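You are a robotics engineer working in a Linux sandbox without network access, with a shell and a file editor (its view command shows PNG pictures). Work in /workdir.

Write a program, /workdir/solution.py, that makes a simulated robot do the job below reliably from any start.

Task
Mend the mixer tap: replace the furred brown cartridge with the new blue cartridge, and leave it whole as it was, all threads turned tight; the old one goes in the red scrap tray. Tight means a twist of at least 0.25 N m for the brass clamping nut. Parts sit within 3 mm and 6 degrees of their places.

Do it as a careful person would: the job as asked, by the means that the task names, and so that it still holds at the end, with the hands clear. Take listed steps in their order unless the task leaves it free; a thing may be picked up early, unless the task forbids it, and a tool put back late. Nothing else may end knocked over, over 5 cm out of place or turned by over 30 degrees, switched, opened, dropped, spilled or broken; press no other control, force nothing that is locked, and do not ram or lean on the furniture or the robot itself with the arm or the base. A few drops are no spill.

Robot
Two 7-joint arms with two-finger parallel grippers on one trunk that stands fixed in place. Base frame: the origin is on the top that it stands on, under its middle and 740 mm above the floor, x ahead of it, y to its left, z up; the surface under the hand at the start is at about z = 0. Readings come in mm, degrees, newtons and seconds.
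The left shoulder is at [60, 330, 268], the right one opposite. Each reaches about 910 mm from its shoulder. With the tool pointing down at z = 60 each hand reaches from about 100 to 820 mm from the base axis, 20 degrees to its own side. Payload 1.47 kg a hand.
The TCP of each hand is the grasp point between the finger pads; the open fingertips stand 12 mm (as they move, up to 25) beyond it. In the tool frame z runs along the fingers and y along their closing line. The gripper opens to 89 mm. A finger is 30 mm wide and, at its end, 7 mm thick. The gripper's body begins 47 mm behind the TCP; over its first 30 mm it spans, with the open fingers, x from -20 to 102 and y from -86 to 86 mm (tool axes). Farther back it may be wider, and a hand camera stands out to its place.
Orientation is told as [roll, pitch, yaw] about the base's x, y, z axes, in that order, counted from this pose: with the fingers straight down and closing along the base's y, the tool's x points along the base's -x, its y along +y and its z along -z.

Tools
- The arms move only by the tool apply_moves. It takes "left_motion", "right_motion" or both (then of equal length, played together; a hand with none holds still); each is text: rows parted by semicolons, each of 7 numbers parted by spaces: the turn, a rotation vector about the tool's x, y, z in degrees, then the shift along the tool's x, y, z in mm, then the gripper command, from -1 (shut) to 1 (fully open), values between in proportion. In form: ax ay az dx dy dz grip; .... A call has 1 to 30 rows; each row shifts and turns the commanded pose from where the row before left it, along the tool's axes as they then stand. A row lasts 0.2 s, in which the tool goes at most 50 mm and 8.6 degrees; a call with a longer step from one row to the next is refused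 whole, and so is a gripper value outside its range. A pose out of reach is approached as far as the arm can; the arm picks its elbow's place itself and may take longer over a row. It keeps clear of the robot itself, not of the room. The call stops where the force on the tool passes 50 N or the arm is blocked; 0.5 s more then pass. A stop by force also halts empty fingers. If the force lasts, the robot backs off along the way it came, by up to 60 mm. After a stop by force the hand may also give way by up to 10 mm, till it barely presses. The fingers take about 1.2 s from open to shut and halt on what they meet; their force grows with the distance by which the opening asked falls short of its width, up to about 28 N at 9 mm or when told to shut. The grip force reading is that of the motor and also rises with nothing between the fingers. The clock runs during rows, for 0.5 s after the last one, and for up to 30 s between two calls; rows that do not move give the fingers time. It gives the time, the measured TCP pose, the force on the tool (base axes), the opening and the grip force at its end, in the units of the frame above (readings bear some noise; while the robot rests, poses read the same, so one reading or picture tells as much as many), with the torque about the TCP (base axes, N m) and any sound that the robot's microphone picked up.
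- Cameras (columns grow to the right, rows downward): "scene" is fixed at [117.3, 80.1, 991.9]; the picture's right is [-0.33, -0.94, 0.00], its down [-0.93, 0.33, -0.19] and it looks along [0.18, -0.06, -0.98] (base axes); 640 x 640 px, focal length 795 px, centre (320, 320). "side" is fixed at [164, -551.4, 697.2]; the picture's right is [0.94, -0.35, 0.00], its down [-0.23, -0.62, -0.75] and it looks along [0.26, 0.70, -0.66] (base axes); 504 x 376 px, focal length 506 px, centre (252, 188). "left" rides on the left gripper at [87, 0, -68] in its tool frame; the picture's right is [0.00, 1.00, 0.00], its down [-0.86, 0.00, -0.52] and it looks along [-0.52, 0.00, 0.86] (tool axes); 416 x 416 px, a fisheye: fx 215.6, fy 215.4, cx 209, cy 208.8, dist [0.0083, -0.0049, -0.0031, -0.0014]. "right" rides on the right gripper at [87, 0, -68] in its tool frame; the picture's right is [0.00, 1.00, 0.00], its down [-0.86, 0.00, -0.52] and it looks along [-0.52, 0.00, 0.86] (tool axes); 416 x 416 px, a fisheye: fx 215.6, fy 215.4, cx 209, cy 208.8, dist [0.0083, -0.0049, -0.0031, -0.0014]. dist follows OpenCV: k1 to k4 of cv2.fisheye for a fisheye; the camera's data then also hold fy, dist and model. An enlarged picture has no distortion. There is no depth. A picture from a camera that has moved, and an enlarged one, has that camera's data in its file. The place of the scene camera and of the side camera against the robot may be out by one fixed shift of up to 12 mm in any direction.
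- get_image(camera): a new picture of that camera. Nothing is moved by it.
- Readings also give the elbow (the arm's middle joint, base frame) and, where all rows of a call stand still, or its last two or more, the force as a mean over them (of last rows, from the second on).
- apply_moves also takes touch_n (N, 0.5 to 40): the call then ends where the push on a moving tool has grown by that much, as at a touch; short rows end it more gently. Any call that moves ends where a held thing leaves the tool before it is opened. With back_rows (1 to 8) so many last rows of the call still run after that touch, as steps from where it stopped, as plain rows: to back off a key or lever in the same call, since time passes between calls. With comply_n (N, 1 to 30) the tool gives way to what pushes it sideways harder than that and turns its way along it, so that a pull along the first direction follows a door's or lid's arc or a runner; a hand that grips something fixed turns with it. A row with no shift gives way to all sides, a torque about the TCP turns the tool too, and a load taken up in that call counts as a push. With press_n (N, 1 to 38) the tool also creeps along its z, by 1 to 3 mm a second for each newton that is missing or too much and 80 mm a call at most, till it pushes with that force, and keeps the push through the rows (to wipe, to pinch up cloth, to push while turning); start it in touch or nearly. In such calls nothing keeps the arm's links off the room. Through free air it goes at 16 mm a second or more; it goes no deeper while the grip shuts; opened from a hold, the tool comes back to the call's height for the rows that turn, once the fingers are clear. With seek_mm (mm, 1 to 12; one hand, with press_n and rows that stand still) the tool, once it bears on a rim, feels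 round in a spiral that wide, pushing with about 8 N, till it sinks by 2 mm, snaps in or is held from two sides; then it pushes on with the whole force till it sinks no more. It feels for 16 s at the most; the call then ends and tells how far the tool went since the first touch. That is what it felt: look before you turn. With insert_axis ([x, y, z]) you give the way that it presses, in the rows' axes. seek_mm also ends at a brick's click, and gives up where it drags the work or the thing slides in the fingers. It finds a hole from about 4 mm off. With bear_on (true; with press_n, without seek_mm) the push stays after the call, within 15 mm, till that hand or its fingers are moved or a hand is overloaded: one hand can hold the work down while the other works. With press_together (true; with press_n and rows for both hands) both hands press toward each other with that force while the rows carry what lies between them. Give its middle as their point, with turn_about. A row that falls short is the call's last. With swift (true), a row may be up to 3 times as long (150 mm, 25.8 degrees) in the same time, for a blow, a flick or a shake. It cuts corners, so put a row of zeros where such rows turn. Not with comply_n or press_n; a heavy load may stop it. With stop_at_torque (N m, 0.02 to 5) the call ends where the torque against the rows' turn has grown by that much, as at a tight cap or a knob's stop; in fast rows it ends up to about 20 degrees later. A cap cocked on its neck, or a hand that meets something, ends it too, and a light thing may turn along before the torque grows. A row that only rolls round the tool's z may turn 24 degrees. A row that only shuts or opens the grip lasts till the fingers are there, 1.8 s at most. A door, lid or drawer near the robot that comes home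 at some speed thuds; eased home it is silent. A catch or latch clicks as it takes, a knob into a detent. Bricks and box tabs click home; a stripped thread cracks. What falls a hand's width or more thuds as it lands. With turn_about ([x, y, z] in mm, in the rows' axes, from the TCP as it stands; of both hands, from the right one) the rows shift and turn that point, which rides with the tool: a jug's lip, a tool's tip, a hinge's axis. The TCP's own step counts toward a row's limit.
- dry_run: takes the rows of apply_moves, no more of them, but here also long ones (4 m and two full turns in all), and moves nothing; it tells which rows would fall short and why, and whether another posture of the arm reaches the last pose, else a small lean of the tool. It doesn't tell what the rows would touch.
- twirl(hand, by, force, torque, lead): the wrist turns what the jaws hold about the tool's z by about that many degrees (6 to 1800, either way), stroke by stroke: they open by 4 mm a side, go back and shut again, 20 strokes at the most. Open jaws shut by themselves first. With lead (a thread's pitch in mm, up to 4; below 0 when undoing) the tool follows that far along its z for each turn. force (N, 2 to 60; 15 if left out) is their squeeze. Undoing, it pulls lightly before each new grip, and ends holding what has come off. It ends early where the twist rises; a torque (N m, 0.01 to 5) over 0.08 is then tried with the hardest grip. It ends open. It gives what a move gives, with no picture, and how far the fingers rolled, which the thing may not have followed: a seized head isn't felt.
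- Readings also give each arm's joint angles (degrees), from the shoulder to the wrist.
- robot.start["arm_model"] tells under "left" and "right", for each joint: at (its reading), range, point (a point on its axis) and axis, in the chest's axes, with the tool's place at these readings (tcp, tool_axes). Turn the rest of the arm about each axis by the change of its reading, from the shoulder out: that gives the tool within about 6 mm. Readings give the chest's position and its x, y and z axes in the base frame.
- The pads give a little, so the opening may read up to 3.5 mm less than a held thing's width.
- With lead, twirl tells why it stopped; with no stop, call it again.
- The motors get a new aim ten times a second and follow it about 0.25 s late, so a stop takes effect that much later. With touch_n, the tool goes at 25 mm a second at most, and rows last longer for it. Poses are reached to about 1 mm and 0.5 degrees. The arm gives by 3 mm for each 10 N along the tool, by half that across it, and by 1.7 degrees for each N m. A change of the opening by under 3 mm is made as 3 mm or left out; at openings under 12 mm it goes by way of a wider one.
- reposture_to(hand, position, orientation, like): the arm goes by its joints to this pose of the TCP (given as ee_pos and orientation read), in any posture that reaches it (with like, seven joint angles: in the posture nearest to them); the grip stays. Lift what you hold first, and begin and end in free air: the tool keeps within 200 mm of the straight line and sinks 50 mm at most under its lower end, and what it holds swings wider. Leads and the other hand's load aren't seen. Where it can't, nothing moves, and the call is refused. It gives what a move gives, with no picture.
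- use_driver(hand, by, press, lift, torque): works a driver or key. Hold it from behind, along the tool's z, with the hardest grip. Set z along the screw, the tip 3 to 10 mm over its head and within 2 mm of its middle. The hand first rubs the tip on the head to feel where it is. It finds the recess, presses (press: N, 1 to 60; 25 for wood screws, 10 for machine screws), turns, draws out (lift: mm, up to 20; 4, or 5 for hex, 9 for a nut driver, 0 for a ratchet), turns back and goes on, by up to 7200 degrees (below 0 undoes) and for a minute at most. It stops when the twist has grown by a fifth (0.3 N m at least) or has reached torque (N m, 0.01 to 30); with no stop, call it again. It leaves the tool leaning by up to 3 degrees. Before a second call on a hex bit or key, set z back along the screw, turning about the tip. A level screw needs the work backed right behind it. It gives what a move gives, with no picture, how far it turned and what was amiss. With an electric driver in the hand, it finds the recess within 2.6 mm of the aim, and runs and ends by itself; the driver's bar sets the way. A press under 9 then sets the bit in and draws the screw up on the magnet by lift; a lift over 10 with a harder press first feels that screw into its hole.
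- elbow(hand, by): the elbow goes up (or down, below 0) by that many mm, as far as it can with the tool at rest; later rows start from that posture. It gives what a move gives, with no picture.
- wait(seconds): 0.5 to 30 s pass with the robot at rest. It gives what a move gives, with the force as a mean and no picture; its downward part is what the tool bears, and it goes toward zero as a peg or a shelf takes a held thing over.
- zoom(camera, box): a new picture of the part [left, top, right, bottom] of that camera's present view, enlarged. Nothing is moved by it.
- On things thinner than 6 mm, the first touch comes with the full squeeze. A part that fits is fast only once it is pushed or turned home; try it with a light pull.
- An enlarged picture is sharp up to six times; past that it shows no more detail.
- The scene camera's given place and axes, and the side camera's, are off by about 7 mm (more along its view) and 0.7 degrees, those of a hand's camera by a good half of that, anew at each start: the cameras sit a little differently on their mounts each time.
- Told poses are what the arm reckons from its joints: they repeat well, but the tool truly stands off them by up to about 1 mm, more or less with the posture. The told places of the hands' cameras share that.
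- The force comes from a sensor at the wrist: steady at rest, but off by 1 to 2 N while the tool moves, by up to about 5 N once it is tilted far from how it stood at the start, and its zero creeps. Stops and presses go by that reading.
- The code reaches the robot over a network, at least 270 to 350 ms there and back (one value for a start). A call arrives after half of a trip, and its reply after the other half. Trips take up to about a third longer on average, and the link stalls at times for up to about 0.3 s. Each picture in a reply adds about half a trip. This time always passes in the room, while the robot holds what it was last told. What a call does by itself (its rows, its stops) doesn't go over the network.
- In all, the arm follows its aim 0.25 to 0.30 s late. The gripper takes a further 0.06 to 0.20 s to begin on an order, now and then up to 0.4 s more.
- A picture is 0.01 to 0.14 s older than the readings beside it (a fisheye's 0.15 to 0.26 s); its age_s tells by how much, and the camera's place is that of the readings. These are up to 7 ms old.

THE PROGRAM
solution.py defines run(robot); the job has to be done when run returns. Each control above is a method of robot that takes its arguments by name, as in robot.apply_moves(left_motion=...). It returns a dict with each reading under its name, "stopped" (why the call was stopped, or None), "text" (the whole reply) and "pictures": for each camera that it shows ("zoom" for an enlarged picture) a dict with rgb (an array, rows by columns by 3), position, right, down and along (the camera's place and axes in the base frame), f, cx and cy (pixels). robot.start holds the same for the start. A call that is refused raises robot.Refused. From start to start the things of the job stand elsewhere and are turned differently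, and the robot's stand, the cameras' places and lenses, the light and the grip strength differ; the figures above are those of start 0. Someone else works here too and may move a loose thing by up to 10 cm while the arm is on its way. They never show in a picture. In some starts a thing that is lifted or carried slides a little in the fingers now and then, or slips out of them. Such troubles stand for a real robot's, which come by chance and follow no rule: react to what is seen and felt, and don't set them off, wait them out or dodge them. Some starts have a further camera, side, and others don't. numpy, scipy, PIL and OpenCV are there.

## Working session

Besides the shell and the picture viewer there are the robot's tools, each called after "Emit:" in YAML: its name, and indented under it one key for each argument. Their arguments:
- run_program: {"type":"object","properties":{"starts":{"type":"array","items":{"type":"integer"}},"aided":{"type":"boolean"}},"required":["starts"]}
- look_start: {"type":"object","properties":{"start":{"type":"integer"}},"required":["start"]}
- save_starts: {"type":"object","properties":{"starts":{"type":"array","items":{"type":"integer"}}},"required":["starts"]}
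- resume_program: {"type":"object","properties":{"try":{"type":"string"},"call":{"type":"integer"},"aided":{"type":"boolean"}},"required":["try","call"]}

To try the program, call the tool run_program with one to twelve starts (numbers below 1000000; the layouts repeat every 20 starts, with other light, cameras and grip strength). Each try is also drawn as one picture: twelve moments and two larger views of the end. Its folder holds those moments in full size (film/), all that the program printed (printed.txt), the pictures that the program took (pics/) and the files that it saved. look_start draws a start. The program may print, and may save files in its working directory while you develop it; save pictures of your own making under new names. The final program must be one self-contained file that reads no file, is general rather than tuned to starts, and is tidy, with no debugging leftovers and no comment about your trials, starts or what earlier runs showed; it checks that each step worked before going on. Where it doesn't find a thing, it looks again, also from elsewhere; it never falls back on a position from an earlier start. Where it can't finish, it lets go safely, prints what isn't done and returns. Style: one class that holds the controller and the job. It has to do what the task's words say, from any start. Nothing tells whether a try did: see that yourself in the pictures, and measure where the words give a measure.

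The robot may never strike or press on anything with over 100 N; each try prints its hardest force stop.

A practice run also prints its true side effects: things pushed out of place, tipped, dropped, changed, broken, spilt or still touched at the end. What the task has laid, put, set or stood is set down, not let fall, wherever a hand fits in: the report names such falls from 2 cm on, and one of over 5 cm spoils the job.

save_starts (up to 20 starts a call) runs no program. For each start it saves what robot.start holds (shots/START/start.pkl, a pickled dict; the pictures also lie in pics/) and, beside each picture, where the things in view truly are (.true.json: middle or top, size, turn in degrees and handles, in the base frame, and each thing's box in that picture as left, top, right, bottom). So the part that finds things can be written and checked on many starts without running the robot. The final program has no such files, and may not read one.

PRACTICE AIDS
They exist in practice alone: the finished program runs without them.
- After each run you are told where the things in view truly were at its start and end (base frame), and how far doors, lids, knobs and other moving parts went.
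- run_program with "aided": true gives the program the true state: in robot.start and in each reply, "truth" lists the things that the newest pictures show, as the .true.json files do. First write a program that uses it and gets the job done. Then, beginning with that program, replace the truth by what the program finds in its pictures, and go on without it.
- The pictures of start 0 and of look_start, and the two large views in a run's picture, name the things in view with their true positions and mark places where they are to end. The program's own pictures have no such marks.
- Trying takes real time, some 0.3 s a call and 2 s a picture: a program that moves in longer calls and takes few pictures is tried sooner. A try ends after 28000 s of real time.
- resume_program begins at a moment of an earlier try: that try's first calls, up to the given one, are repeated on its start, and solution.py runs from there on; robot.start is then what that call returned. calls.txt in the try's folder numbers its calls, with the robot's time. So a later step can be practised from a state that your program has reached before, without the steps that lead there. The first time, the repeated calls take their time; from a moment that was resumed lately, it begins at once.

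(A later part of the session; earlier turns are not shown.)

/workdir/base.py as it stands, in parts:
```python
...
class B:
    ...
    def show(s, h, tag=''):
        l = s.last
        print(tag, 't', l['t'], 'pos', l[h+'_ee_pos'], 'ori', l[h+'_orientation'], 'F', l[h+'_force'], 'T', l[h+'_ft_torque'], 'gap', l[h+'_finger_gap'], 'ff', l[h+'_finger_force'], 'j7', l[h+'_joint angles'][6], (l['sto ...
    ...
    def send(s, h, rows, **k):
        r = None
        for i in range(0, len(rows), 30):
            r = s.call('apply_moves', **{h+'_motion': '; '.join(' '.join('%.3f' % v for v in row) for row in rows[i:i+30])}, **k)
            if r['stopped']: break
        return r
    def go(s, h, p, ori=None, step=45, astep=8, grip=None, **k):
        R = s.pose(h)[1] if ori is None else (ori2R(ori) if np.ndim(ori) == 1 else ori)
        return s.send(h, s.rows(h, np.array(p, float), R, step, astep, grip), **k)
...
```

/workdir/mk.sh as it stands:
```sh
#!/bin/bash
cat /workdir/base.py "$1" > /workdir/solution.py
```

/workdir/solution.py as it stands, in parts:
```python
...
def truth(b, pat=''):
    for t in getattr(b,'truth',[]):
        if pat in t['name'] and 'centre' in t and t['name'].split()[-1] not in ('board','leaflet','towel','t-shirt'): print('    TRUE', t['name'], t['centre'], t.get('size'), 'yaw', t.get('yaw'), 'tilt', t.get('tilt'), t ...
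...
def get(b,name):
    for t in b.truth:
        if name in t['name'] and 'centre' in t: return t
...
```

View /workdir/v/a.png

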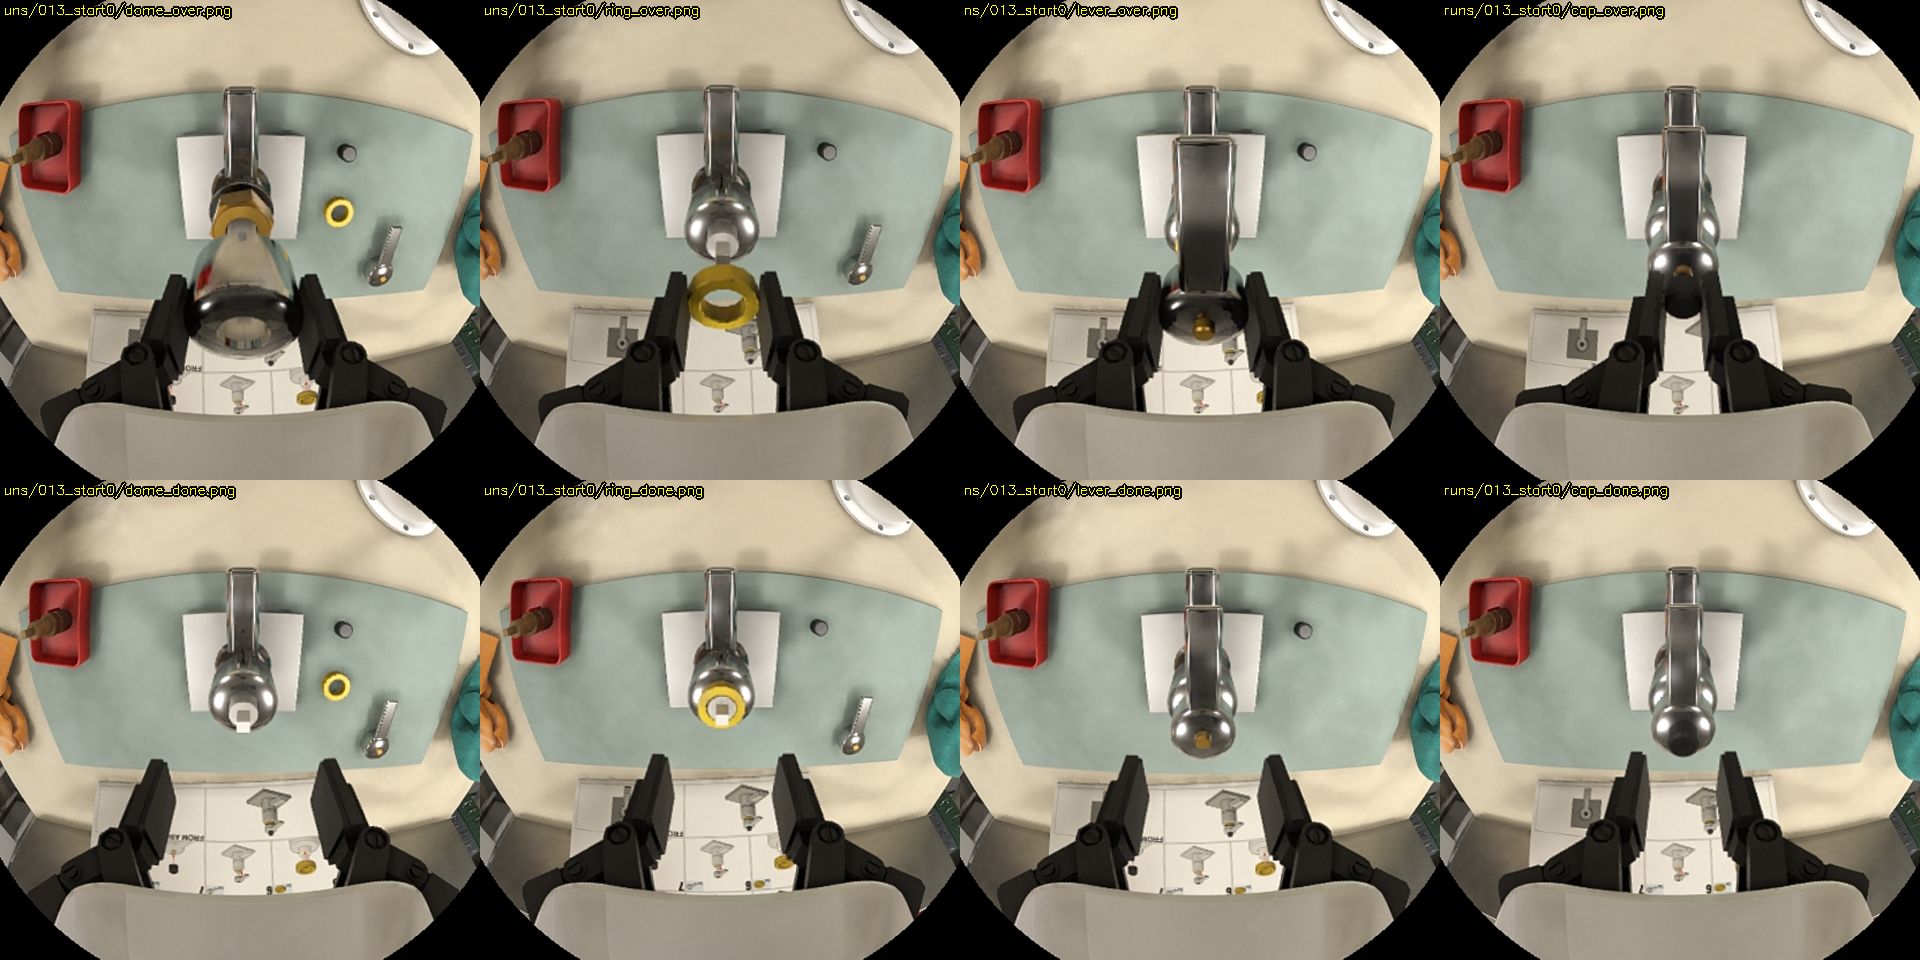

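```bash
cd /workdir; cat > e12.py <<'E'
def run(robot):
    b = B(robot); h='left'; T=np.array([305,135.]); O=[0,0,0]
    b.go('right', [330,-330,400], [0,0,0])
    b.go(h,[*T,230],O); b.show(h)
    def p(tag): print(tag, b.last['t'], b.last['left_ee_pos'], b.last['left_orientation'])
    for i in range(5): b.send(h,[[0]*6+[1]]); p('zero')
    for i in range(6): b.send(h,[[0,0,0,0,0,0.3*(-1)**i,1]]); p('0.3z')
    for i in range(8): b.send(h,[[0,0,0,0,0,3*(-1)**i,1]]); p('3z')
    for i in range(8): b.send(h,[[0,0,0,0,0,-10*(-1)**i,1]]*3); p('30z')
    for i in range(8): b.send(h,[[0,0,0,0,0,-10*(-1)**i,1]]*3+[[0]*6+[1]]*3); p('30z+hold')
    for i in range(6): b.send(h,[[0,0,0,0.3,0,0,1]]); p('0.3x')
    for i in range(8): b.go(h,[*T,230],O); p('goto')
    for i in range(6): b.send(h,[[0,0,0,0,0,-2*(-1)**i,1]]*8,touch_n=3); p('touch16')
E
./mk.sh e12.py
```

```text
(no output)
```

Emit:
run_program:
  starts: [1]
  aided: true

```text
start 1: the program ran to its end; ended at 85 s after 57 calls; force stops 0; side effects: none; picture: runs/014_start1/film.png
truly, at the start (base frame, mm): new blue cartridge middle [317.0, 5.0, 49.0], turned -132.0 degrees; yellow limit ring middle [305.0, 135.0, 129.0], turned -90.0 degrees; chrome dome cover middle [305.0, 135.0, 102.0], turned -90.0 degrees; chrome tap lever middle [276.0, 135.0, 152.0], turned -90.0 degrees; black lever cap middle [305.0, 135.0, 169.0], turned -90.0 degrees; red scrap tray top [330.0, -127.0, 14.0], turned -90.0 degrees; red scrap tray middle [330.0, -127.0, 25.0], turned -90.0 degrees; tap body middle [281.0, 135.0, 52.0], turned -90.0 degrees; tap leaflet middle [615.0, 181.0, 133.0], turned -90.0 degrees; orange towel middle [342.0, -319.0, 23.0], its own corners [[318.0, -363.0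, 3.0], [451.0, -435.0, 11.0], [455.0, -369.0, 25.0], [205.0, -308.0, 3.0]], 26% lying open; tap service board middle [340.0, 135.0, 5.0], turned -90.0 degrees
truly, at the end (base frame, mm): new blue cartridge middle [317.0, 5.0, 49.0], turned -132.0 degrees; yellow limit ring middle [305.0, 135.0, 129.0], turned -90.0 degrees; chrome dome cover middle [305.0, 135.0, 102.0], turned -90.0 degrees; chrome tap lever middle [276.0, 135.0, 152.0], turned -90.0 degrees; black lever cap middle [305.0, 135.0, 169.0], turned -90.0 degrees; red scrap tray top [330.0, -127.0, 14.0], turned -90.0 degrees; tap body middle [281.0, 135.0, 52.0], turned -90.0 degrees; tap service board middle [340.0, 135.0, 5.0], turned -90.0 degrees; red scrap tray middle [330.0, -127.0, 25.0], turned -90.0 degrees; tap leaflet middle [615.0, 181.0, 133.0], turned -90.0 degrees; orange towel middle [342.0, -319.0, 23.0], its own corners [[318.0, -363.0, 3.0], [451.0, -435.0, 11.0], [455.0, -369.0, 25.0], [205.0, -308.0, 3.0]], 26% lying open
0, 0.0]
zero 10.2 [305.0, 135.1, 230.2] [0.0, 0.0, 0.0]
0.3z 11.4 [305.0, 135.1, 230.2] [0.0, 0.0, 0.0]
0.3z 12.5 [305.0, 135.1, 230.2] [0.0, 0.0, 0.0]
0.3z 13.6 [305.0, 135.2, 230.2] [0.0, 0.0, 0.0]
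0.3z 14.7 [305.0, 135.1, 230.2] [0.0, 0.0, 0.0]
0.3z 15.8 [305.0, 135.1, 230.2] [0.0, 0.0, 0.0]
0.3z 16.9 [305.0, 135.1, 230.2] [0.0, 0.0, 0.0]
3z 18.0 [305.0, 134.8, 226.9] [0.0, 0.0, 0.1]
3z 19.1 [305.0, 135.0, 230.0] [0.0, 0.0, 0.1]
3z 20.2 [305.3, 134.9, 227.7] [0.0, 0.0, 0.1]
3z 21.4 [304.8, 135.1, 230.0] [0.0, 0.0, 0.0]
3z 22.5 [305.3, 134.6, 227.6] [0.0, 0.0, 0.1]
3z 23.6 [305.0, 135.1, 230.0] [0.0, 0.0, 0.1]
3z 24.7 [305.2, 134.9, 226.9] [0.0, 0.0, 0.1]
3z 25.8 [304.8, 135.0, 230.2] [0.0, 0.0, 0.1]
30z 27.3 [304.9, 135.2, 260.7] [-0.1, -0.1, 0.0]
30z 28.8 [305.5, 134.6, 230.5] [0.0, 0.0, 0.1]
30z 30.3 [304.9, 134.9, 260.6] [-0.1, -0.1, 0.1]
30z 31.8 [304.8, 134.9, 230.0] [0.0, 0.0, 0.1]
30z 33.3 [304.8, 135.0, 260.6] [-0.1, -0.1, 0.0]
30z 34.9 [305.1, 134.7, 230.6] [0.0, 0.0, 0.1]
30z 36.4 [305.2, 135.1, 260.5] [-0.1, 0.0, 0.1]
30z 37.9 [305.0, 134.6, 229.7] [0.0, 0.0, 0.1]
30z+hold 40.0 [305.1, 134.7, 260.3] [0.0, 0.0, 0.1]
30z+hold 42.1 [304.8, 134.4, 230.3] [0.0, 0.0, 0.0]
30z+hold 44.2 [305.0, 135.1, 260.2] [0.0, 0.0, 0.1]
30z+hold 46.3 [304.9, 134.9, 229.8] [0.0, 0.0, 0.1]
30z+hold 48.4 [305.0, 135.1, 260.4] [0.0, 0.0, 0.1]
30z+hold 50.5 [305.0, 134.5, 230.2] [0.0, 0.0, 0.0]
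30z+hold 52.6 [304.8, 134.9, 260.2] [0.0, 0.0, 0.0]
30z+hold 54.7 [305.1, 135.1, 230.6] [0.0, 0.0, 0.0]
0.3x 55.8 [305.1, 135.1, 230.6] [0.0, 0.0, 0.1]
0.3x 56.9 [305.1, 135.1, 230.6] [0.0, 0.0, 0.1]
0.3x 58.0 [304.2, 134.4, 230.8] [0.0, 0.0, 0.0]
0.3x 59.1 [304.3, 134.5, 230.8] [0.0, 0.0, 0.1]
0.3x 60.2 [303.7, 135.4, 230.7] [0.0, 0.0, 0.1]
0.3x 61.3 [303.7, 135.4, 230.7] [0.0, 0.0, 0.1]
goto 62.4 [304.3, 134.4, 229.6] [0.0, 0.0, 0.1]
goto 63.5 [305.2, 135.1, 229.6] [0.0, 0.0, -0.5]
goto 64.6 [305.3, 135.0, 230.7] [0.0, 0.0, 0.1]
goto 65.7 [305.2, 135.1, 229.4] [0.0, 0.0, 0.1]
goto 66.8 [304.3, 134.4, 230.4] [0.0, 0.0, 0.1]
goto 67.9 [305.5, 135.3, 229.4] [0.0, 0.0, 0.1]
goto 69.1 [305.3, 135.3, 230.5] [0.0, 0.0, 0.1]
goto 70.2 [304.5, 134.6, 230.4] [0.0, 0.0, -0.5]
touch16 72.7 [304.1, 134.8, 245.9] [-0.1, 0.0, -0.5]
touch16 75.2 [304.5, 134.6, 230.1] [0.0, 0.0, -0.4]
touch16 77.7 [304.6, 135.0, 246.1] [-0.1, -0.1, -0.5]
touch16 80.2 [304.4, 134.7, 230.2] [0.0, 0.0, -0.4]
touch16 82.7 [304.3, 134.9, 245.7] [0.0, 0.0, -0.5]
touch16 85.2 [304.4, 135.1, 230.1] [0.0, 0.0, -0.4]
```

```bash
cd /workdir; df -h . | tail -1; cat > aid1.py <<'E'
import numpy as np, cv2, pickle, math
from scipy.spatial.transform import Rotation as Rot
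R0 = np.diag([-1.0, 1.0, -1.0])
def ori2R(o): return Rot.from_euler('xyz', o, degrees=True).as_matrix() @ R0
def tip(g): return float(np.interp(g, [0,12,20,30,40,50,60,75,89], [25.0,25.6,25.7,25.3,24.6,23.3,21.4,17.5,12.3]))
def proj(pic, P):
    P = np.asarray(P, float) - np.asarray(pic['position'])
    x, y, z = P @ np.asarray(pic['right']), P @ np.asarray(pic['down']), P @ np.asarray(pic['along'])
    r = np.hypot(x, y); th = np.arctan2(r, z); k = pic['dist']
    td = th*(1+k[0]*th**2+k[1]*th**4+k[2]*th**6+k[3]*th**8); sc = td/np.maximum(r, 1e-9)
    return np.stack([pic['cx']+pic['f']*x*sc, pic['cy']+pic['fy']*y*sc], -1)
class Lost(Exception): pass
# name: width, seat bottom z, tip height over bottom, height, press
PARTS=dict(cap=(19,162,2.5,14,18),lever=(41.5,137,4,31,28),ring=(36,123,2,12,3),dome=(55,82,16,41,24),nut=(42.5,86,6,29,4),brown=(21,74,42,78,5),blue=(21,74,42,78,5))
KEY=dict(cap='lever cap',lever='tap lever',ring='ring',dome='dome',nut='nut',brown='brown',blue='blue',tray='tray')
class A:
    def __init__(s, robot):
        s.r=robot; s.last=robot.start; s.log=[]; s.shots=[]; s.truth={}; s.note(robot.start,'start',{})
        s.p=np.array(s.last['left_ee_pos']); s.o=np.array(s.last['left_orientation']); s.g=1.0; s.held=None
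        s.cam0=robot.start['pictures']['left']; s.p0=s.p.copy(); s.R0=ori2R(s.o)
    def note(s,r,name,k):
        for t in r.get('truth',[]):
            if 'centre' in t:
                for n,key in KEY.items():
                    if key in t['name']: s.truth[n]=t
        s.log.append((name,k,{a:v for a,v in r.items() if a!='pictures'}))
    def call(s,name,**k):
        r=getattr(s.r,name)(**k); s.note(r,name,k)
        if 'left_ee_pos' in r: s.last=r
        return r
    def show(s,tag):
        l=s.last; x=''
        if s.held:
            t=s.truth[s.held]; d=ori2R(l['left_orientation']).T@(np.array(t['centre'])-l['left_ee_pos'])
            x='inhand %s yaw %.0f tilt %s'%(np.round(d,1),(t['yaw']-l['left_orientation'][2]+180)%360-180,t['tilt'])
        print(len(s.log)-1,tag,'t',l['t'],l['left_ee_pos'],l['left_orientation'],'F',l['left_force'],'Tz',l['left_ft_torque'][2],'gap',l['left_finger_gap'],(l['stopped'] or '')[:130],[x for x in l['text'].split('\n') if x.startswith('heard')] or '',x)
    def path(s,*legs,**k):
        rows=[]; p,o=s.p.copy(),s.o.copy()
        for leg in legs:
            if leg[0]=='grip': s.g=float(np.clip(leg[1]/44.5-1,-1,1)); rows.append([0]*6+[s.g]); continue
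            if leg[0]=='set': s.g=float(np.clip(leg[1]/44.5-1,-1,1)); continue
            q,oo,step=leg; q=np.array(q,float); oo=o if oo is None else np.array(oo if np.ndim(oo) else [0,0,oo],float)
            n=max(1,int(np.ceil(max(np.linalg.norm(q-p)/step,np.linalg.norm(oo-o)/8.3))))
            for i in range(n):
                Ra=ori2R(o+(oo-o)*i/n); Rb=ori2R(o+(oo-o)*(i+1)/n)
                rows.append([*Rot.from_matrix(Ra.T@Rb).as_rotvec(degrees=True),*(Ra.T@(q-p)/n),s.g])
            p,o=q,oo
        s.p,s.o=p,o
        return s.send(rows,**k)
    def send(s,rows,**k):
        for i in range(0,len(rows),30):
            r=s.call('apply_moves',left_motion='; '.join(' '.join('%.4f'%v for v in row) for row in rows[i:i+30]),**k)
            if r['stopped'] or 'press_n' in k:
                m=np.array(r['left_ee_pos']); s.p[2]=m[2]
                if np.linalg.norm(m-s.p)>1.5: s.p=m
                mo=np.array(r['left_orientation']); mo[2]=s.o[2]+(mo[2]-s.o[2]+180)%360-180
                if np.abs(mo-s.o).max()>1: s.o=mo
                if r['stopped']: break
        return r
    def keep(s,pic,tag):
        n='%03d_%s.png'%(len(s.shots),tag); cv2.imwrite(n,pic['rgb'][...,::-1])
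        s.shots.append(dict(file=n,tag=tag,cam={k:v for k,v in pic.items() if k!='rgb'},pos=s.last['left_ee_pos'],ori=s.last['left_orientation'],gap=s.last['left_finger_gap'],truth=dict(s.truth),held=s.held))
    def img(s,tag,cam='left'): s.keep(s.call('get_image',camera=cam)['pictures'][cam],tag)
    def zoom(s,tag,P,rad):
        M=ori2R(s.last['left_orientation'])@s.R0.T; pic=dict(s.cam0)
        pic['position']=s.last['left_ee_pos']+M@(pic['position']-s.p0)
        for k in ('right','down','along'): pic[k]=M@pic[k]
        u=proj(pic,P); h=max(35,215*np.arctan(rad/np.linalg.norm(P-pic['position'])))
        s.keep(s.call('zoom',camera='left',box=[int(u[0]-h),int(u[1]-h),int(u[0]+h),int(u[1]+h)])['pictures']['zoom'],tag)
    def axis(s,n):
        t=s.truth[n]; k=np.radians(t['yaw']-90); off={'lever':28.6,'blue':1.7,'brown':1.7}.get(n,0)
        return np.array(t['centre'][:2])-off*np.array([np.cos(k),np.sin(k)])
    def check(s,tag):
        s.show(tag)
        if s.last['left_finger_gap']<PARTS[s.held][0]-5 or 'le' in (s.last['stopped'] or '').split('): ')[-1][:0]: raise Lost()
    def inhand(s,tag):
        n=s.held; w,zs,up,H,f=PARTS[n]
        s.zoom(tag,s.p+[0,0,-tip(w)-up+H/2],max(w*0.5+12,H*0.55+3))
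    def lift(s,n,yaw=0):
        w,zs,up,H,f=PARTS[n]; z=zs+up+tip(w); T=s.T
        s.path(('set',w+16),([*s.p[:2],max(s.p[2],z+H+10,190)],None,40),([*T,max(z+H+10,190)],yaw,40))
        s.zoom(n+'_seated',np.array([*T,zs+H/2]),max(w*0.5+12,H*0.55+3))
        s.path(([*T,z+6],None,20),([*T,z],None,6),('grip',0)); s.held=n; s.check(n+' grip'); s.inhand(n+'_gripped')
    def pull(s,n):
        w,zs,up,H,f=PARTS[n]; T=s.T; top={'cap':168,'brown':94}.get(n,152)+12+up+tip(w)
        s.path(([*T,s.p[2]+10],None,2),([*T,top],None,12)); s.check(n+' up'); s.inhand(n+'_up')
    def setdown(s,n,P,z0=10,yaw=None):
        w,zs,up,H,f=PARTS[n]; z=z0+up+tip(w)
        s.path(([*P,s.p[2]],yaw,30)); s.check(n+' over')
        s.path(([*P,z+14],None,30)); s.check(n+' low')
        s.path(([*P,z-8],None,3),touch_n=3); s.check(n+' down'); s.held=None
        s.path(('grip',w+16),([*P,z+H+35],None,30)); s.img(n+'_parked'); print('   parked',s.truth[n]['centre'],s.truth[n]['tilt'])
    def fetch(s,n):
        w,zs,up,H,f=PARTS[n]; z=10+up+tip(w)
        s.path(([*s.p[:2],max(s.p[2],205)],None,40))
        if n=='blue': s.img('find_blue')
        P=s.axis(n)
        for i in range(4):
            t=s.truth[n]; print('   seen',n,t['centre'],t['yaw'],t['tilt'])
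            if t['tilt']>20: raise Lost()
            z=t['foot_top_z'][0]+up+tip(w)
            yaw=(t['yaw']+90+15)%360-15
            if n in('cap','ring','dome'): yaw=0
            if n=='nut': yaw=(yaw-20)%60+140
            if yaw>310: yaw-=180
            s.path(('set',w+16),([*P,s.p[2]],yaw,40),([*P,z+H+25],None,40)); s.img(n+'_hover')
            Q=s.axis(n)
            if np.linalg.norm(Q-P)<3: break
            print('   MOVED',n,P,Q); P=Q; s.path(([*s.p[:2],205],None,40))
        s.zoom(n+'_stand',np.array([*P,10+H/2]),max(w*0.5+12,H*0.55+3))
        s.path(([*P,z+6],None,20),([*P,z],None,6),('grip',0)); print('   at grip',s.truth[n]['centre']); s.held=n; s.check(n+' grip')
        return (s.truth[n]['yaw']-s.o[2])
    def fit(s,n,yaw=0):
        w,zs,up,H,f=PARTS[n]; T=s.T; topz={'cap':168,'blue':94}.get(n,152); top=topz+12+up+tip(w)
        s.path(([*s.p[:2],max(top,200)],None,30)); s.check(n+' lifted')
        s.path(([*T,s.p[2]],yaw,30),([*T,top],None,15)); s.check(n+' over'); s.inhand(n+'_over')
        d=s.axis(n)-T
        if np.linalg.norm(d)>1.6: print('   correct',d); s.path(([*(T-d),top],None,15))
        z=zs+up+tip(w)
        s.path(([*s.p[:2],z-8],None,5),touch_n=4); s.check(n+' touch')
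        if n=='nut': return
        s.send([[0]*6+[-1]]*8,press_n=f); s.check(n+' press')
        if s.truth[n]['foot_top_z'][0]>zs+0.6:
            s.send([[0]*6+[-1]]*8,press_n=f,seek_mm=4); s.check(n+' seek')
        s.held=None; s.path(('grip',w+16),([*T,max(z+H+10,190)],None,30))
        s.zoom(n+'_fitted',np.array([*T,zs+H/2]),max(w*0.5+12,H*0.55+3)); print('   fitted',s.truth[n])
    def spin(s,by,dz=0,step=15,**k):
        n=int(np.ceil(abs(by)/step)); s.o=s.o+[0,0,by]; s.p=s.p+[0,0,dz]
        return s.send([[0,0,-by/n,0,0,-dz/n,s.g]]*n,**k)
    def job(s):
        s.T=T=s.axis('cap')
        rp=np.array(s.last['right_ee_pos']); d=ori2R(s.last['right_orientation']).T@(np.array([250,-420,420])-rp); n=int(np.linalg.norm(d)/45)+1
        s.call('apply_moves',right_motion='; '.join(['0 0 0 %.3f %.3f %.3f 1'%tuple(d/n)]*n))
        s.img('scene',cam='scene')
        s.path(([*s.p[:2],max(s.p[2],340)],0,45),([370,110,340],0,45)); s.show('survey'); s.img('survey')
        C=np.array([*T,172])
        for o,dx,z in (([0,0,0],0,225),([0,0,100],0,225),([0,0,200],0,225),([0,-20,200],0,235),([15,0,100],40,260)):
            s.path(([T[0]+dx,T[1],z],o,45)); s.show('cal'); s.zoom('cal',C,20)
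        s.path(([*T,225],0,45))
        park=dict(cap=T+[40,135],lever=T+[135,215],ring=T+[115,115],dome=T+[55,290],nut=T+[45,205])
        for n in ('cap','lever','ring','dome'):
            s.lift(n); s.pull(n); s.setdown(n,park[n],yaw=20 if n=='dome' else None)
        s.lift('nut')
        for k in range(4):
            if k: s.path(('grip',62)); s.spin(-300,step=20); s.path(('grip',0))
            else: s.spin(12,step=3); s.show('crack')
            a=288 if k==0 else 300 if k<3 else 240
            s.spin(a,a/240); s.show('undo')
        s.pull('nut'); s.setdown('nut',park['nut'],yaw=180)
        s.lift('brown'); s.pull('brown'); s.path(([*T,200],None,30)); s.img('find_tray')
        for i in range(2):
            P=np.array(s.truth['tray']['centre'][:2]); s.path(([*P,200 if i==0 else 150],None,30)); s.check('over tray'); s.img('tray'); print('   tray',s.truth['tray'])
        s.setdown('brown',np.array(s.truth['tray']['centre'][:2]),z0=s.truth['tray']['centre'][2]-11)
        rel=s.fetch('blue'); y=(-90-rel+90)%360-90; s.fit('blue',y)
        rel=s.fetch('nut'); y=(-90+12-rel-270)%60+270; s.fit('nut',y)
        for k in range(5):
            if k: s.path(('grip',62)); s.spin(300,step=20); s.path(('grip',0))
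            r=s.spin(-300,step=12 if k<3 else 7.5,press_n=4,stop_at_torque=0.35); s.show('screw'); print('    ',s.truth['nut'])
            if r['stopped']: break
        for k in range(3):
            s.spin(-1.5); s.show('tight')
        s.held=None; s.path(('grip',62),([*T,190],None,30)); s.zoom('nut_fitted',np.array([*T,100]),35); print('   fitted',s.truth['nut'])
        for n in ('dome','ring','lever','cap'):
            rel=s.fetch(n); s.fit(n,(-90-rel+90)%360-90 if n=='lever' else 0)
        s.path(([*T,300],None,40))
def run(robot):
    a=A(robot)
    try: a.job()
    except Lost:
        print('LOST',a.held); 
        a.img('lost'); a.call('wait',seconds=1.5); a.held=None
        a.path(([*a.p[:2],340],None,40),('set',89),([370,110,340],0,45)); a.img('survey'); a.img('scene',cam='scene')
        for n,t in a.truth.items(): print(n,t)
    finally:
        pickle.dump((a.log,a.shots),open('log.pkl','wb'))
E
cp aid1.py solution.py
```

```text
/dev/vda        252G  1.6G   80G   2% /
```

Emit:
run_program:
  starts: [1,2,3,4]
  aided: true

```text
start 1: the program ran to its end; ended at 396 s after 197 calls; force stops 1, the hardest at 50 N; side effects: none; picture: runs/015_start1/film.png
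truly, at the start (base frame, mm): new blue cartridge middle [317.0, 5.0, 49.0], turned -132.0 degrees; yellow limit ring middle [305.0, 135.0, 129.0], turned -90.0 degrees; chrome dome cover middle [305.0, 135.0, 102.0], turned -90.0 degrees; chrome tap lever middle [276.0, 135.0, 152.0], turned -90.0 degrees; black lever cap middle [305.0, 135.0, 169.0], turned -90.0 degrees; red scrap tray top [330.0, -127.0, 14.0], turned -90.0 degrees; red scrap tray middle [330.0, -127.0, 25.0], turned -90.0 degrees; tap body middle [281.0, 135.0, 52.0], turned -90.0 degrees; tap leaflet middle [615.0, 181.0, 133.0], turned -90.0 degrees; orange towel middle [342.0, -319.0, 23.0], its own corners [[318.0, -363.0, 3.0], [451.0, -435.0, 11.0], [455.0, -369.0, 25.0], [205.0, -308.0, 3.0]], 26% lying open; tap service board middle [340.0, 135.0, 5.0], turned -90.0 degrees
truly, at the end (base frame, mm): new blue cartridge middle [303.0, 135.0, 113.0], turned -93.0 degrees; yellow limit ring middle [305.0, 135.0, 129.0], turned -90.0 degrees; chrome dome cover middle [305.0, 135.0, 102.0], turned -71.0 degrees; chrome tap lever middle [277.0, 135.0, 152.0], turned -90.0 degrees; black lever cap middle [305.0, 134.0, 170.0], turned -91.0 degrees; furred brown cartridge middle [329.0, -127.0, 53.0], turned -90.0 degrees; red scrap tray top [330.0, -127.0, 14.0], turned -90.0 degrees; tap body middle [282.0, 135.0, 52.0], turned -90.0 degrees; tap service board middle [340.0, 135.0, 5.0], turned -90.0 degrees; tap leaflet middle [615.0, 181.0, 133.0], turned -90.0 degrees; red scrap tray middle [330.0, -127.0, 25.0], turned -90.0 degrees; orange towel middle [342.0, -319.0, 23.0], its own corners [[318.0, -363.0, 3.0], [451.0, -435.0, 11.0], [455.0, -369.0, 25.0], [205.0, -308.0, 3.0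]], 26% lying open
 -0.4] F [0.1, 0.6, 2.8] Tz -0.03 gap 35.9   inhand [ 0.6  0.3 18.4] yaw -90 tilt 1
   fitted {'name': 'yellow limit ring', 'centre': [305.0, 135.0, 129.0], 'size': [36.0, 36.0, 12.0], 'yaw': -90.0, 'tilt': 0, 'foot_top_z': [123.0, 135.0]}
   seen lever [412.0, 349.0, 26.0] -90.0 0
   at grip [412.0, 348.0, 26.0]
177 lever grip t 363.5 [440.2, 347.7, 35.0] [-0.1, 0.2, -0.4] F [0.2, 0.2, 0.7] Tz -0.02 gap 41.7   inhand [28.2  0.1  9.1] yaw -90 tilt 0
178 lever lifted t 365.6 [440.4, 347.7, 196.5] [-0.1, 0.3, -0.4] F [0.3, 0.4, -0.9] Tz -0.02 gap 41.7   inhand [28.4  0.1  9.6] yaw -90 tilt 0
179 lever over t 368.6 [303.4, 134.4, 190.5] [-0.2, 0.2, -0.4] F [0.3, 0.3, -0.8] Tz -0.02 gap 41.7   inhand [28.4  0.4  9.6] yaw -90 tilt 0
181 lever touch t 371.0 [303.6, 134.8, 173.4] [-0.2, 0.2, -0.4] F [0.5, 0.6, -0.9] Tz -0.01 gap 41.7 stopped in row 5 (left hand): the force on the tool changed by as much as was asked; the commanded pose now lies on the row's line  inhand [27.6  0.   9.5] yaw -90 tilt 0
182 lever press t 373.6 [305.6, 134.7, 158.3] [-0.2, -0.1, -0.3] F [-4.9, 9.6, 22.6] Tz 0.0 gap 41.7  ['heard: snap'] inhand [28.6  0.2  6.2] yaw -90 tilt 0
   fitted {'name': 'chrome tap lever', 'centre': [277.0, 135.0, 152.0], 'size': [42.0, 99.0, 31.0], 'yaw': -90.0, 'tilt': 0, 'foot_top_z': [137.0, 168.0]}
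   seen cap [345.0, 270.0, 17.0] -90.0 0
   at grip [346.0, 270.0, 17.0]
189 cap grip t 383.1 [345.9, 269.7, 35.3] [0.0, 0.0, -0.2] F [0.6, 0.0, 1.6] Tz -0.02 gap 18.7 stopped in row 4 (left hand): the force on the tool passed its limit at 50 N (the readings are from after the stop); the commanded  inhand [-0.1  0.3 18.3] yaw -90 tilt 0
190 cap lifted t 385.2 [345.6, 269.4, 207.6] [0.1, 0.0, -0.1] F [0.5, 0.2, 0.1] Tz -0.02 gap 18.7   inhand [ 0.6 -0.4 17.6] yaw -90 tilt 0
191 cap over t 387.3 [304.8, 134.4, 207.8] [0.0, 0.0, -0.2] F [0.6, 0.2, -0.1] Tz -0.01 gap 18.7   inhand [-0.2  0.6 17.8] yaw -90 tilt 0
193 cap touch t 390.0 [305.4, 134.9, 188.1] [0.0, 0.0, -0.2] F [0.3, 0.4, 0.8] Tz -0.01 gap 18.7 stopped in row 6 (left hand): the force on the tool changed by as much as was asked; the commanded pose now lies on the row's line  inhand [ 0.4  0.1 18.1] yaw -90 tilt 0
194 cap press t 392.5 [305.8, 134.7, 187.1] [0.0, 0.0, -0.2] F [-6.9, 6.9, 18.5] Tz -0.01 gap 18.7   inhand [ 0.8  0.3 18.1] yaw -90 tilt 0
   fitted {'name': 'black lever cap', 'centre': [305.0, 134.0, 170.0], 'size': [19.0, 19.0, 14.0], 'yaw': -91.0, 'tilt': 0, 'foot_top_z': [163.0, 177.0]}

start 2: the program ran to its end; ended at 58 s after 34 calls; force stops 2, the hardest at 61 N; side effects: none; picture: runs/015_start2/film.png
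truly, at the start (base frame, mm): new blue cartridge middle [308.0, 26.0, 49.0], turned 30.0 degrees; yellow limit ring middle [305.0, 185.0, 129.0], turned -90.0 degrees; chrome dome cover middle [305.0, 185.0, 102.0], turned -90.0 degrees; chrome tap lever middle [276.0, 185.0, 152.0], turned -90.0 degrees; black lever cap middle [305.0, 185.0, 169.0], turned -90.0 degrees; red scrap tray top [181.0, -19.0, 12.0], turned -62.0 degrees; tap body middle [281.0, 185.0, 52.0], turned -90.0 degrees; teal work t-shirt middle [361.0, 644.0, 46.0], its own corners (two of the hem, then the upper outer ends) [[404.0, 742.0, 2.0], [385.0, 710.0, 1.0], [321.0, 740.0, 31.0], [336.0, 740.0, 4.0]], the middle of its top edge [339.0, 585.0, 79.0], 12% lying open; tap leaflet middle [598.0, 186.0, 133.0], turned -90.0 degrees; tap service board middle [340.0, 185.0, 5.0], turned -90.0 degrees; red scrap tray middle [179.0, -19.0, 23.0], turned -62.0 degrees
truly, at the end (base frame, mm): new blue cartridge middle [308.0, 26.0, 49.0], turned 30.0 degrees; yellow limit ring middle [331.0, 226.0, 130.0], turned -94.0 degrees; chrome dome cover middle [330.0, 226.0, 104.0], turned -109.0 degrees; chrome tap lever middle [302.0, 228.0, 152.0], turned -93.0 degrees; black lever cap middle [231.0, 68.0, 17.0], turned 69.0 degrees; red scrap tray top [180.0, -20.0, 12.0], turned -62.0 degrees; tap body middle [307.0, 227.0, 52.0], turned -93.0 degrees; tap service board middle [340.0, 185.0, 5.0], turned -90.0 degrees; tap leaflet middle [598.0, 186.0, 133.0], turned -90.0 degrees; red scrap tray middle [179.0, -20.0, 23.0], turned -62.0 degrees; orange towel middle [342.0, -270.0, 23.0], its own corners [[318.0, -314.0, 3.0], [451.0, -385.0, 11.0], [455.0, -319.0, 25.0], [205.0, -258.0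, 3.0]], 26% lying open
 0.0 gap 88.8   
5 cal t 9.3 [304.8, 185.5, 225.0] [-0.1, -0.1, 0.0] F [0.1, -0.2, 0.0] Tz 0.0 gap 88.8   
7 cal t 11.5 [304.9, 185.3, 224.9] [0.0, 0.0, 17.6] F [0.1, -0.1, 0.1] Tz 0.0 gap 88.8   
9 cal t 13.2 [304.9, 185.5, 224.9] [0.0, 0.0, 17.5] F [0.1, -0.1, 0.2] Tz 0.0 gap 88.8   
11 cal t 15.1 [304.7, 185.5, 228.0] [-0.2, -6.2, 17.7] F [0.2, -0.1, -0.1] Tz 0.0 gap 88.8   
13 cal t 19.4 [271.7, 189.7, 261.3] [1.6, -2.5, -82.1] F [0.1, -0.2, 0.1] Tz 0.0 gap 88.8   
18 cap grip t 28.7 [296.1, 186.4, 190.2] [3.7, -12.4, 177.9] F [-1.6, 15.4, 13.7] Tz 0.12 gap 19.5   inhand [13.3 -0.1 18.8] yaw 92 tilt 0
20 cap up t 31.4 [297.8, 183.2, 202.4] [4.8, -12.7, 177.1] F [0.0, -0.2, -0.2] Tz 0.0 gap 19.2  ['heard: pop'] inhand [13.8  0.1 18.9] yaw 93 tilt 2
22 cap over t 33.9 [255.0, 50.4, 223.1] [4.8, -12.7, 177.1] F [0.2, -0.2, 0.2] Tz 0.0 gap 19.2   inhand [13.7  0.3 19.7] yaw 93 tilt 2
23 cap low t 36.2 [219.5, 39.3, 71.3] [4.8, -12.7, 177.1] F [0.2, -0.2, 0.1] Tz 0.0 gap 19.2   inhand [13.1  0.3 19. ] yaw 93 tilt 2
24 cap down t 38.1 [217.8, 38.8, 62.7] [4.9, -12.7, 177.2] F [0.8, -0.3, 1.2] Tz 0.01 gap 19.2 stopped in row 5 (left hand): the force on the tool changed by as much as was asked; the commanded pose now lies on the row's line  inhand [13.8 -0.3 19.2] yaw 93 tilt 2
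   parked [231.0, 68.0, 17.0] 180
29 lever grip t 50.3 [306.6, 187.3, 182.2] [2.1, -0.2, 1.2] F [-1.4, -4.1, -2.0] Tz -0.02 gap 24.0 stopped in row 4 (left hand): the force on the tool passed its limit at 59 N (the readings are from after the stop); the commanded  inhand [ 3.9 39.7 31.7] yaw -94 tilt 0
LOST lever
blue {'name': 'new blue cartridge', 'centre': [308.0, 26.0, 49.0], 'size': [30.0, 33.0, 78.0], 'yaw': 30.0, 'tilt': 0, 'foot_top_z': [10.0, 89.0]}
ring {'name': 'yellow limit ring', 'centre': [331.0, 226.0, 130.0], 'size': [36.0, 36.0, 12.0], 'yaw': -94.0, 'tilt': 0, 'foot_top_z': [124.0, 136.0]}
dome {'name': 'chrome dome cover', 'centre': [330.0, 226.0, 104.0], 'size': [55.0, 55.0, 40.0], 'yaw': -109.0, 'tilt': 0, 'foot_top_z': [83.0, 124.0]}
lever {'name': 'chrome tap lever', 'centre': [302.0, 228.0, 152.0], 'size': [42.0, 99.0, 31.0], 'yaw': -93.0, 'tilt': 0, 'foot_top_z': [137.0, 168.0]}
cap {'name': 'black lever cap', 'centre': [231.0, 68.0, 17.0], 'size': [19.0, 19.0, 14.0], 'yaw': 69.0, 'tilt': 180, 'foot_top_z': [10.0, 24.0]}
tray {'name': 'red scrap tray', 'centre': [179.0, -20.0, 23.0], 'size': [110.0, 90.0, 30.0], 'yaw': -62.0, 'tilt': 7, 'foot_top_z': [0.0, 45.0]}

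start 3: the program ran to its end; ended at 415 s after 200 calls; force stops 0; side effects: none; picture: runs/015_start3/film.png
truly, at the start (base frame, mm): new blue cartridge middle [245.0, -106.0, 49.0], turned 60.0 degrees; yellow limit ring middle [255.0, 85.0, 129.0], turned -90.0 degrees; chrome dome cover middle [255.0, 85.0, 102.0], turned -90.0 degrees; chrome tap lever middle [226.0, 85.0, 152.0], turned -90.0 degrees; black lever cap middle [255.0, 85.0, 169.0], turned -90.0 degrees; red scrap tray top [121.0, -68.0, 11.0], turned 75.0 degrees; tap leaflet middle [549.0, 64.0, 133.0], turned -92.0 degrees; tap body middle [231.0, 85.0, 52.0], turned -90.0 degrees; tap service board middle [290.0, 85.0, 5.0], turned -90.0 degrees; teal work t-shirt middle [311.0, 544.0, 46.0], its own corners (two of the hem, then the upper outer ends) [[354.0, 642.0, 2.0], [335.0, 610.0, 1.0], [271.0, 640.0, 31.0], [286.0, 640.0, 4.0]], the middle of its top edge [289.0, 485.0, 79.0], 12% lying open; red scrap tray middle [119.0, -68.0, 22.0], turned 75.0 degrees
truly, at the end (base frame, mm): new blue cartridge middle [254.0, 85.0, 113.0], turned -91.0 degrees; yellow limit ring middle [255.0, 85.0, 129.0], turned -78.0 degrees; chrome dome cover middle [256.0, 85.0, 102.0], turned -76.0 degrees; chrome tap lever middle [227.0, 85.0, 152.0], turned -90.0 degrees; black lever cap middle [256.0, 85.0, 169.0], turned -89.0 degrees; furred brown cartridge middle [106.0, -68.0, 48.0], turned -87.0 degrees; red scrap tray top [120.0, -68.0, 11.0], turned 75.0 degrees; tap body middle [232.0, 85.0, 52.0], turned -90.0 degrees; tap service board middle [290.0, 85.0, 5.0], turned -90.0 degrees; red scrap tray middle [119.0, -68.0, 22.0], turned 75.0 degrees; tap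 leaflet middle [549.0, 64.0, 133.0], turned -92.0 degrees; orange towel middle [292.0, -370.0, 23.0], its own corners [[268.0, -414.0, 3.0], [401.0, -485.0, 11.0], [405.0, -419.0, 25.0], [155.0, -358.0, 3.0]], 26% lying open
d pose now lies on the row's line  inhand [-0.3  0.5 17.6] yaw -78 tilt 1
173 ring press t 370.7 [254.7, 84.2, 147.5] [0.0, 0.2, -0.1] F [-0.9, -0.7, 4.1] Tz -0.01 gap 35.3   inhand [-0.4  0.8 17.5] yaw -78 tilt 1
   fitted {'name': 'yellow limit ring', 'centre': [254.0, 85.0, 129.0], 'size': [36.0, 36.0, 12.0], 'yaw': -78.0, 'tilt': 0, 'foot_top_z': [123.0, 135.0]}
   seen lever [362.0, 300.0, 26.0] -90.0 0
   at grip [362.0, 300.0, 26.0]
180 lever grip t 381.4 [389.8, 300.2, 36.2] [-0.1, 0.2, 0.0] F [0.0, 0.3, 0.1] Tz 0.0 gap 41.6   inhand [27.8 -0.2 10.3] yaw -90 tilt 0
181 lever lifted t 383.4 [390.8, 299.7, 197.7] [-0.1, 0.2, -0.1] F [0.2, 0.1, -1.4] Tz -0.01 gap 41.6   inhand [27.8  0.3 10.8] yaw -90 tilt 0
182 lever over t 386.3 [254.5, 84.8, 189.6] [0.0, 0.3, -0.1] F [0.1, 0.0, -1.7] Tz -0.01 gap 41.6   inhand [27.4  1.2 10.7] yaw -90 tilt 0
184 lever touch t 389.1 [254.8, 84.6, 164.2] [-0.1, 0.3, -0.1] F [-0.4, 0.2, 0.2] Tz 0.0 gap 41.6 stopped in row 7 (left hand): the force on the tool changed by as much as was asked; the commanded pose now lies on the row's line  inhand [27.7  0.4 11.3] yaw -90 tilt 0
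185 lever press t 391.6 [256.0, 84.4, 157.2] [-0.1, 0.0, 0.0] F [-4.7, 10.3, 22.5] Tz 0.01 gap 41.6  ['heard: snap'] inhand [29.   0.6  5.2] yaw -90 tilt 0
   fitted {'name': 'chrome tap lever', 'centre': [227.0, 85.0, 152.0], 'size': [42.0, 99.0, 31.0], 'yaw': -90.0, 'tilt': 0, 'foot_top_z': [137.0, 168.0]}
   seen cap [295.0, 221.0, 17.0] -90.0 0
   at grip [295.0, 220.0, 17.0]
192 cap grip t 401.8 [295.6, 220.0, 35.4] [-0.1, 0.0, -0.2] F [-6.4, 0.9, 24.1] Tz 0.02 gap 18.8   inhand [ 0.6  0.  18.4] yaw -89 tilt 0
193 cap lifted t 404.0 [294.9, 220.2, 196.6] [0.0, 0.3, -0.2] F [0.1, 0.0, -0.6] Tz 0.0 gap 18.8   inhand [-0.2  0.8 18.6] yaw -89 tilt 0
194 cap over t 406.2 [254.4, 84.5, 196.6] [0.0, 0.3, -0.3] F [0.3, 0.3, -0.4] Tz -0.02 gap 18.8   inhand [-0.7  0.5 18.6] yaw -89 tilt 0
196 cap touch t 408.3 [255.1, 84.9, 188.6] [0.0, 0.3, -0.2] F [0.2, -0.6, 0.5] Tz 0.0 gap 18.8 stopped in row 4 (left hand): the force on the tool changed by as much as was asked; the commanded pose now lies on the row's line  inhand [-1.   1.1 18.6] yaw -89 tilt 0
197 cap press t 410.8 [255.3, 84.3, 187.2] [0.0, 0.1, -0.2] F [-3.8, 8.0, 19.1] Tz -0.01 gap 18.8  ['heard: snap'] inhand [-0.7  0.7 18.2] yaw -89 tilt 0
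   fitted {'name': 'black lever cap', 'centre': [256.0, 85.0, 169.0], 'size': [19.0, 19.0, 14.0], 'yaw': -89.0, 'tilt': 0, 'foot_top_z': [162.0, 176.0]}

start 4: the program ran to its end; ended at 400 s after 199 calls; force stops 1, the hardest at 50 N; side effects: none; picture: runs/015_start4/film.png
truly, at the start (base frame, mm): new blue cartridge middle [182.0, 7.0, 39.0], turned -13.0 degrees; yellow limit ring middle [305.0, 135.0, 129.0], turned -90.0 degrees; chrome dome cover middle [305.0, 135.0, 102.0], turned -90.0 degrees; chrome tap lever middle [276.0, 135.0, 152.0], turned -90.0 degrees; black lever cap middle [305.0, 135.0, 169.0], turned -90.0 degrees; red scrap tray top [312.0, -99.0, 14.0], turned 180.0 degrees; tap body middle [281.0, 135.0, 52.0], turned -90.0 degrees; red scrap tray middle [312.0, -99.0, 25.0], turned 180.0 degrees; tap service board middle [340.0, 135.0, 5.0], turned -90.0 degrees; tap leaflet middle [609.0, 151.0, 133.0], turned -92.0 degrees
truly, at the end (base frame, mm): new blue cartridge middle [304.0, 134.0, 113.0], turned -92.0 degrees; yellow limit ring middle [305.0, 134.0, 129.0], turned -80.0 degrees; chrome dome cover middle [306.0, 135.0, 102.0], turned -71.0 degrees; chrome tap lever middle [277.0, 135.0, 152.0], turned -90.0 degrees; black lever cap middle [305.0, 135.0, 170.0], turned -90.0 degrees; furred brown cartridge middle [310.0, -98.0, 53.0], turned -90.0 degrees; red scrap tray top [312.0, -99.0, 14.0], turned 180.0 degrees; tap body middle [282.0, 135.0, 52.0], turned -90.0 degrees; tap service board middle [340.0, 135.0, 5.0], turned -90.0 degrees; red scrap tray middle [312.0, -99.0, 25.0], turned 180.0 degrees; tap leaflet middle [609.0, 151.0, 133.0], turned -92.0 degrees; orange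 towel middle [342.0, -319.0, 23.0], its own corners [[318.0, -363.0, 3.0], [451.0, -435.0, 11.0], [455.0, -369.0, 25.0], [205.0, -308.0, 3.0]], 26% lying open
, 0.0, -0.3] F [0.9, 0.1, 3.2] Tz 0.01 gap 35.2   inhand [ 0.1  0.1 18.4] yaw -81 tilt 0
   fitted {'name': 'yellow limit ring', 'centre': [305.0, 134.0, 129.0], 'size': [36.0, 36.0, 12.0], 'yaw': -80.0, 'tilt': 0, 'foot_top_z': [123.0, 135.0]}
   seen lever [412.0, 349.0, 26.0] -89.0 0
   at grip [411.0, 349.0, 26.0]
179 lever grip t 367.9 [441.4, 348.5, 36.4] [0.0, 0.2, 0.7] F [-0.6, -0.2, 0.9] Tz 0.01 gap 41.7   inhand [30.4  0.9 10.5] yaw -91 tilt 0
180 lever lifted t 370.0 [441.2, 348.7, 197.8] [0.0, 0.2, 0.6] F [-0.5, 0.1, -0.6] Tz 0.01 gap 41.7   inhand [30.2  0.6 10.9] yaw -91 tilt 0
181 lever over t 372.9 [304.7, 134.5, 191.4] [-0.1, 0.2, 0.7] F [-0.3, -0.1, -0.9] Tz 0.01 gap 41.7   inhand [29.7  0.9 11.5] yaw -91 tilt 0
183 lever touch t 375.2 [305.6, 134.5, 176.2] [-0.2, -0.2, 0.7] F [1.1, 0.2, -0.4] Tz -0.01 gap 41.7 stopped in row 5 (left hand): the force on the tool changed by as much as was asked; the commanded pose now lies on the row's line  inhand [30.6 -0.1 11.1] yaw -91 tilt 0
184 lever press t 377.7 [307.7, 135.2, 160.0] [-0.2, -0.1, 0.8] F [-2.3, 8.3, 23.5] Tz 0.01 gap 41.7  ['heard: snap'] inhand [30.7  0.3  7.9] yaw -91 tilt 0
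   fitted {'name': 'chrome tap lever', 'centre': [277.0, 135.0, 152.0], 'size': [42.0, 99.0, 31.0], 'yaw': -90.0, 'tilt': 0, 'foot_top_z': [137.0, 168.0]}
   seen cap [345.0, 270.0, 17.0] -90.0 0
   at grip [346.0, 268.0, 18.0]
191 cap grip t 387.0 [343.3, 268.3, 35.2] [0.0, 0.0, -0.5] F [-0.3, -0.3, 1.8] Tz 0.01 gap 18.9 stopped in row 4 (left hand): the force on the tool passed its limit at 50 N (the readings are from after the stop); the commanded  inhand [-2.7 -0.3 17.2] yaw -90 tilt 1
192 cap lifted t 389.1 [342.6, 268.7, 207.4] [0.1, 0.1, -0.5] F [-0.1, 0.1, 0.1] Tz 0.01 gap 18.9   inhand [-2.4  0.3 17.4] yaw -90 tilt 1
193 cap over t 391.1 [303.1, 135.1, 208.0] [0.0, 0.1, -0.6] F [0.0, 0.1, 0.4] Tz 0.01 gap 18.9   inhand [-1.9 -0.1 18. ] yaw -89 tilt 1
195 cap touch t 393.8 [303.8, 134.9, 188.0] [0.0, 0.1, -0.5] F [-0.2, -0.3, 1.7] Tz 0.01 gap 18.9 stopped in row 6 (left hand): the force on the tool changed by as much as was asked; the commanded pose now lies on the row's line  inhand [-2.2  0.1 18. ] yaw -90 tilt 1
196 cap press t 396.3 [303.8, 134.7, 187.1] [0.0, 0.1, -0.5] F [-7.4, 6.6, 19.0] Tz 0.0 gap 18.9   inhand [-2.2  0.3 18.1] yaw -90 tilt 1
   fitted {'name': 'black lever cap', 'centre': [305.0, 135.0, 170.0], 'size': [19.0, 19.0, 14.0], 'yaw': -90.0, 'tilt': 0, 'foot_top_z': [163.0, 177.0]}
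```

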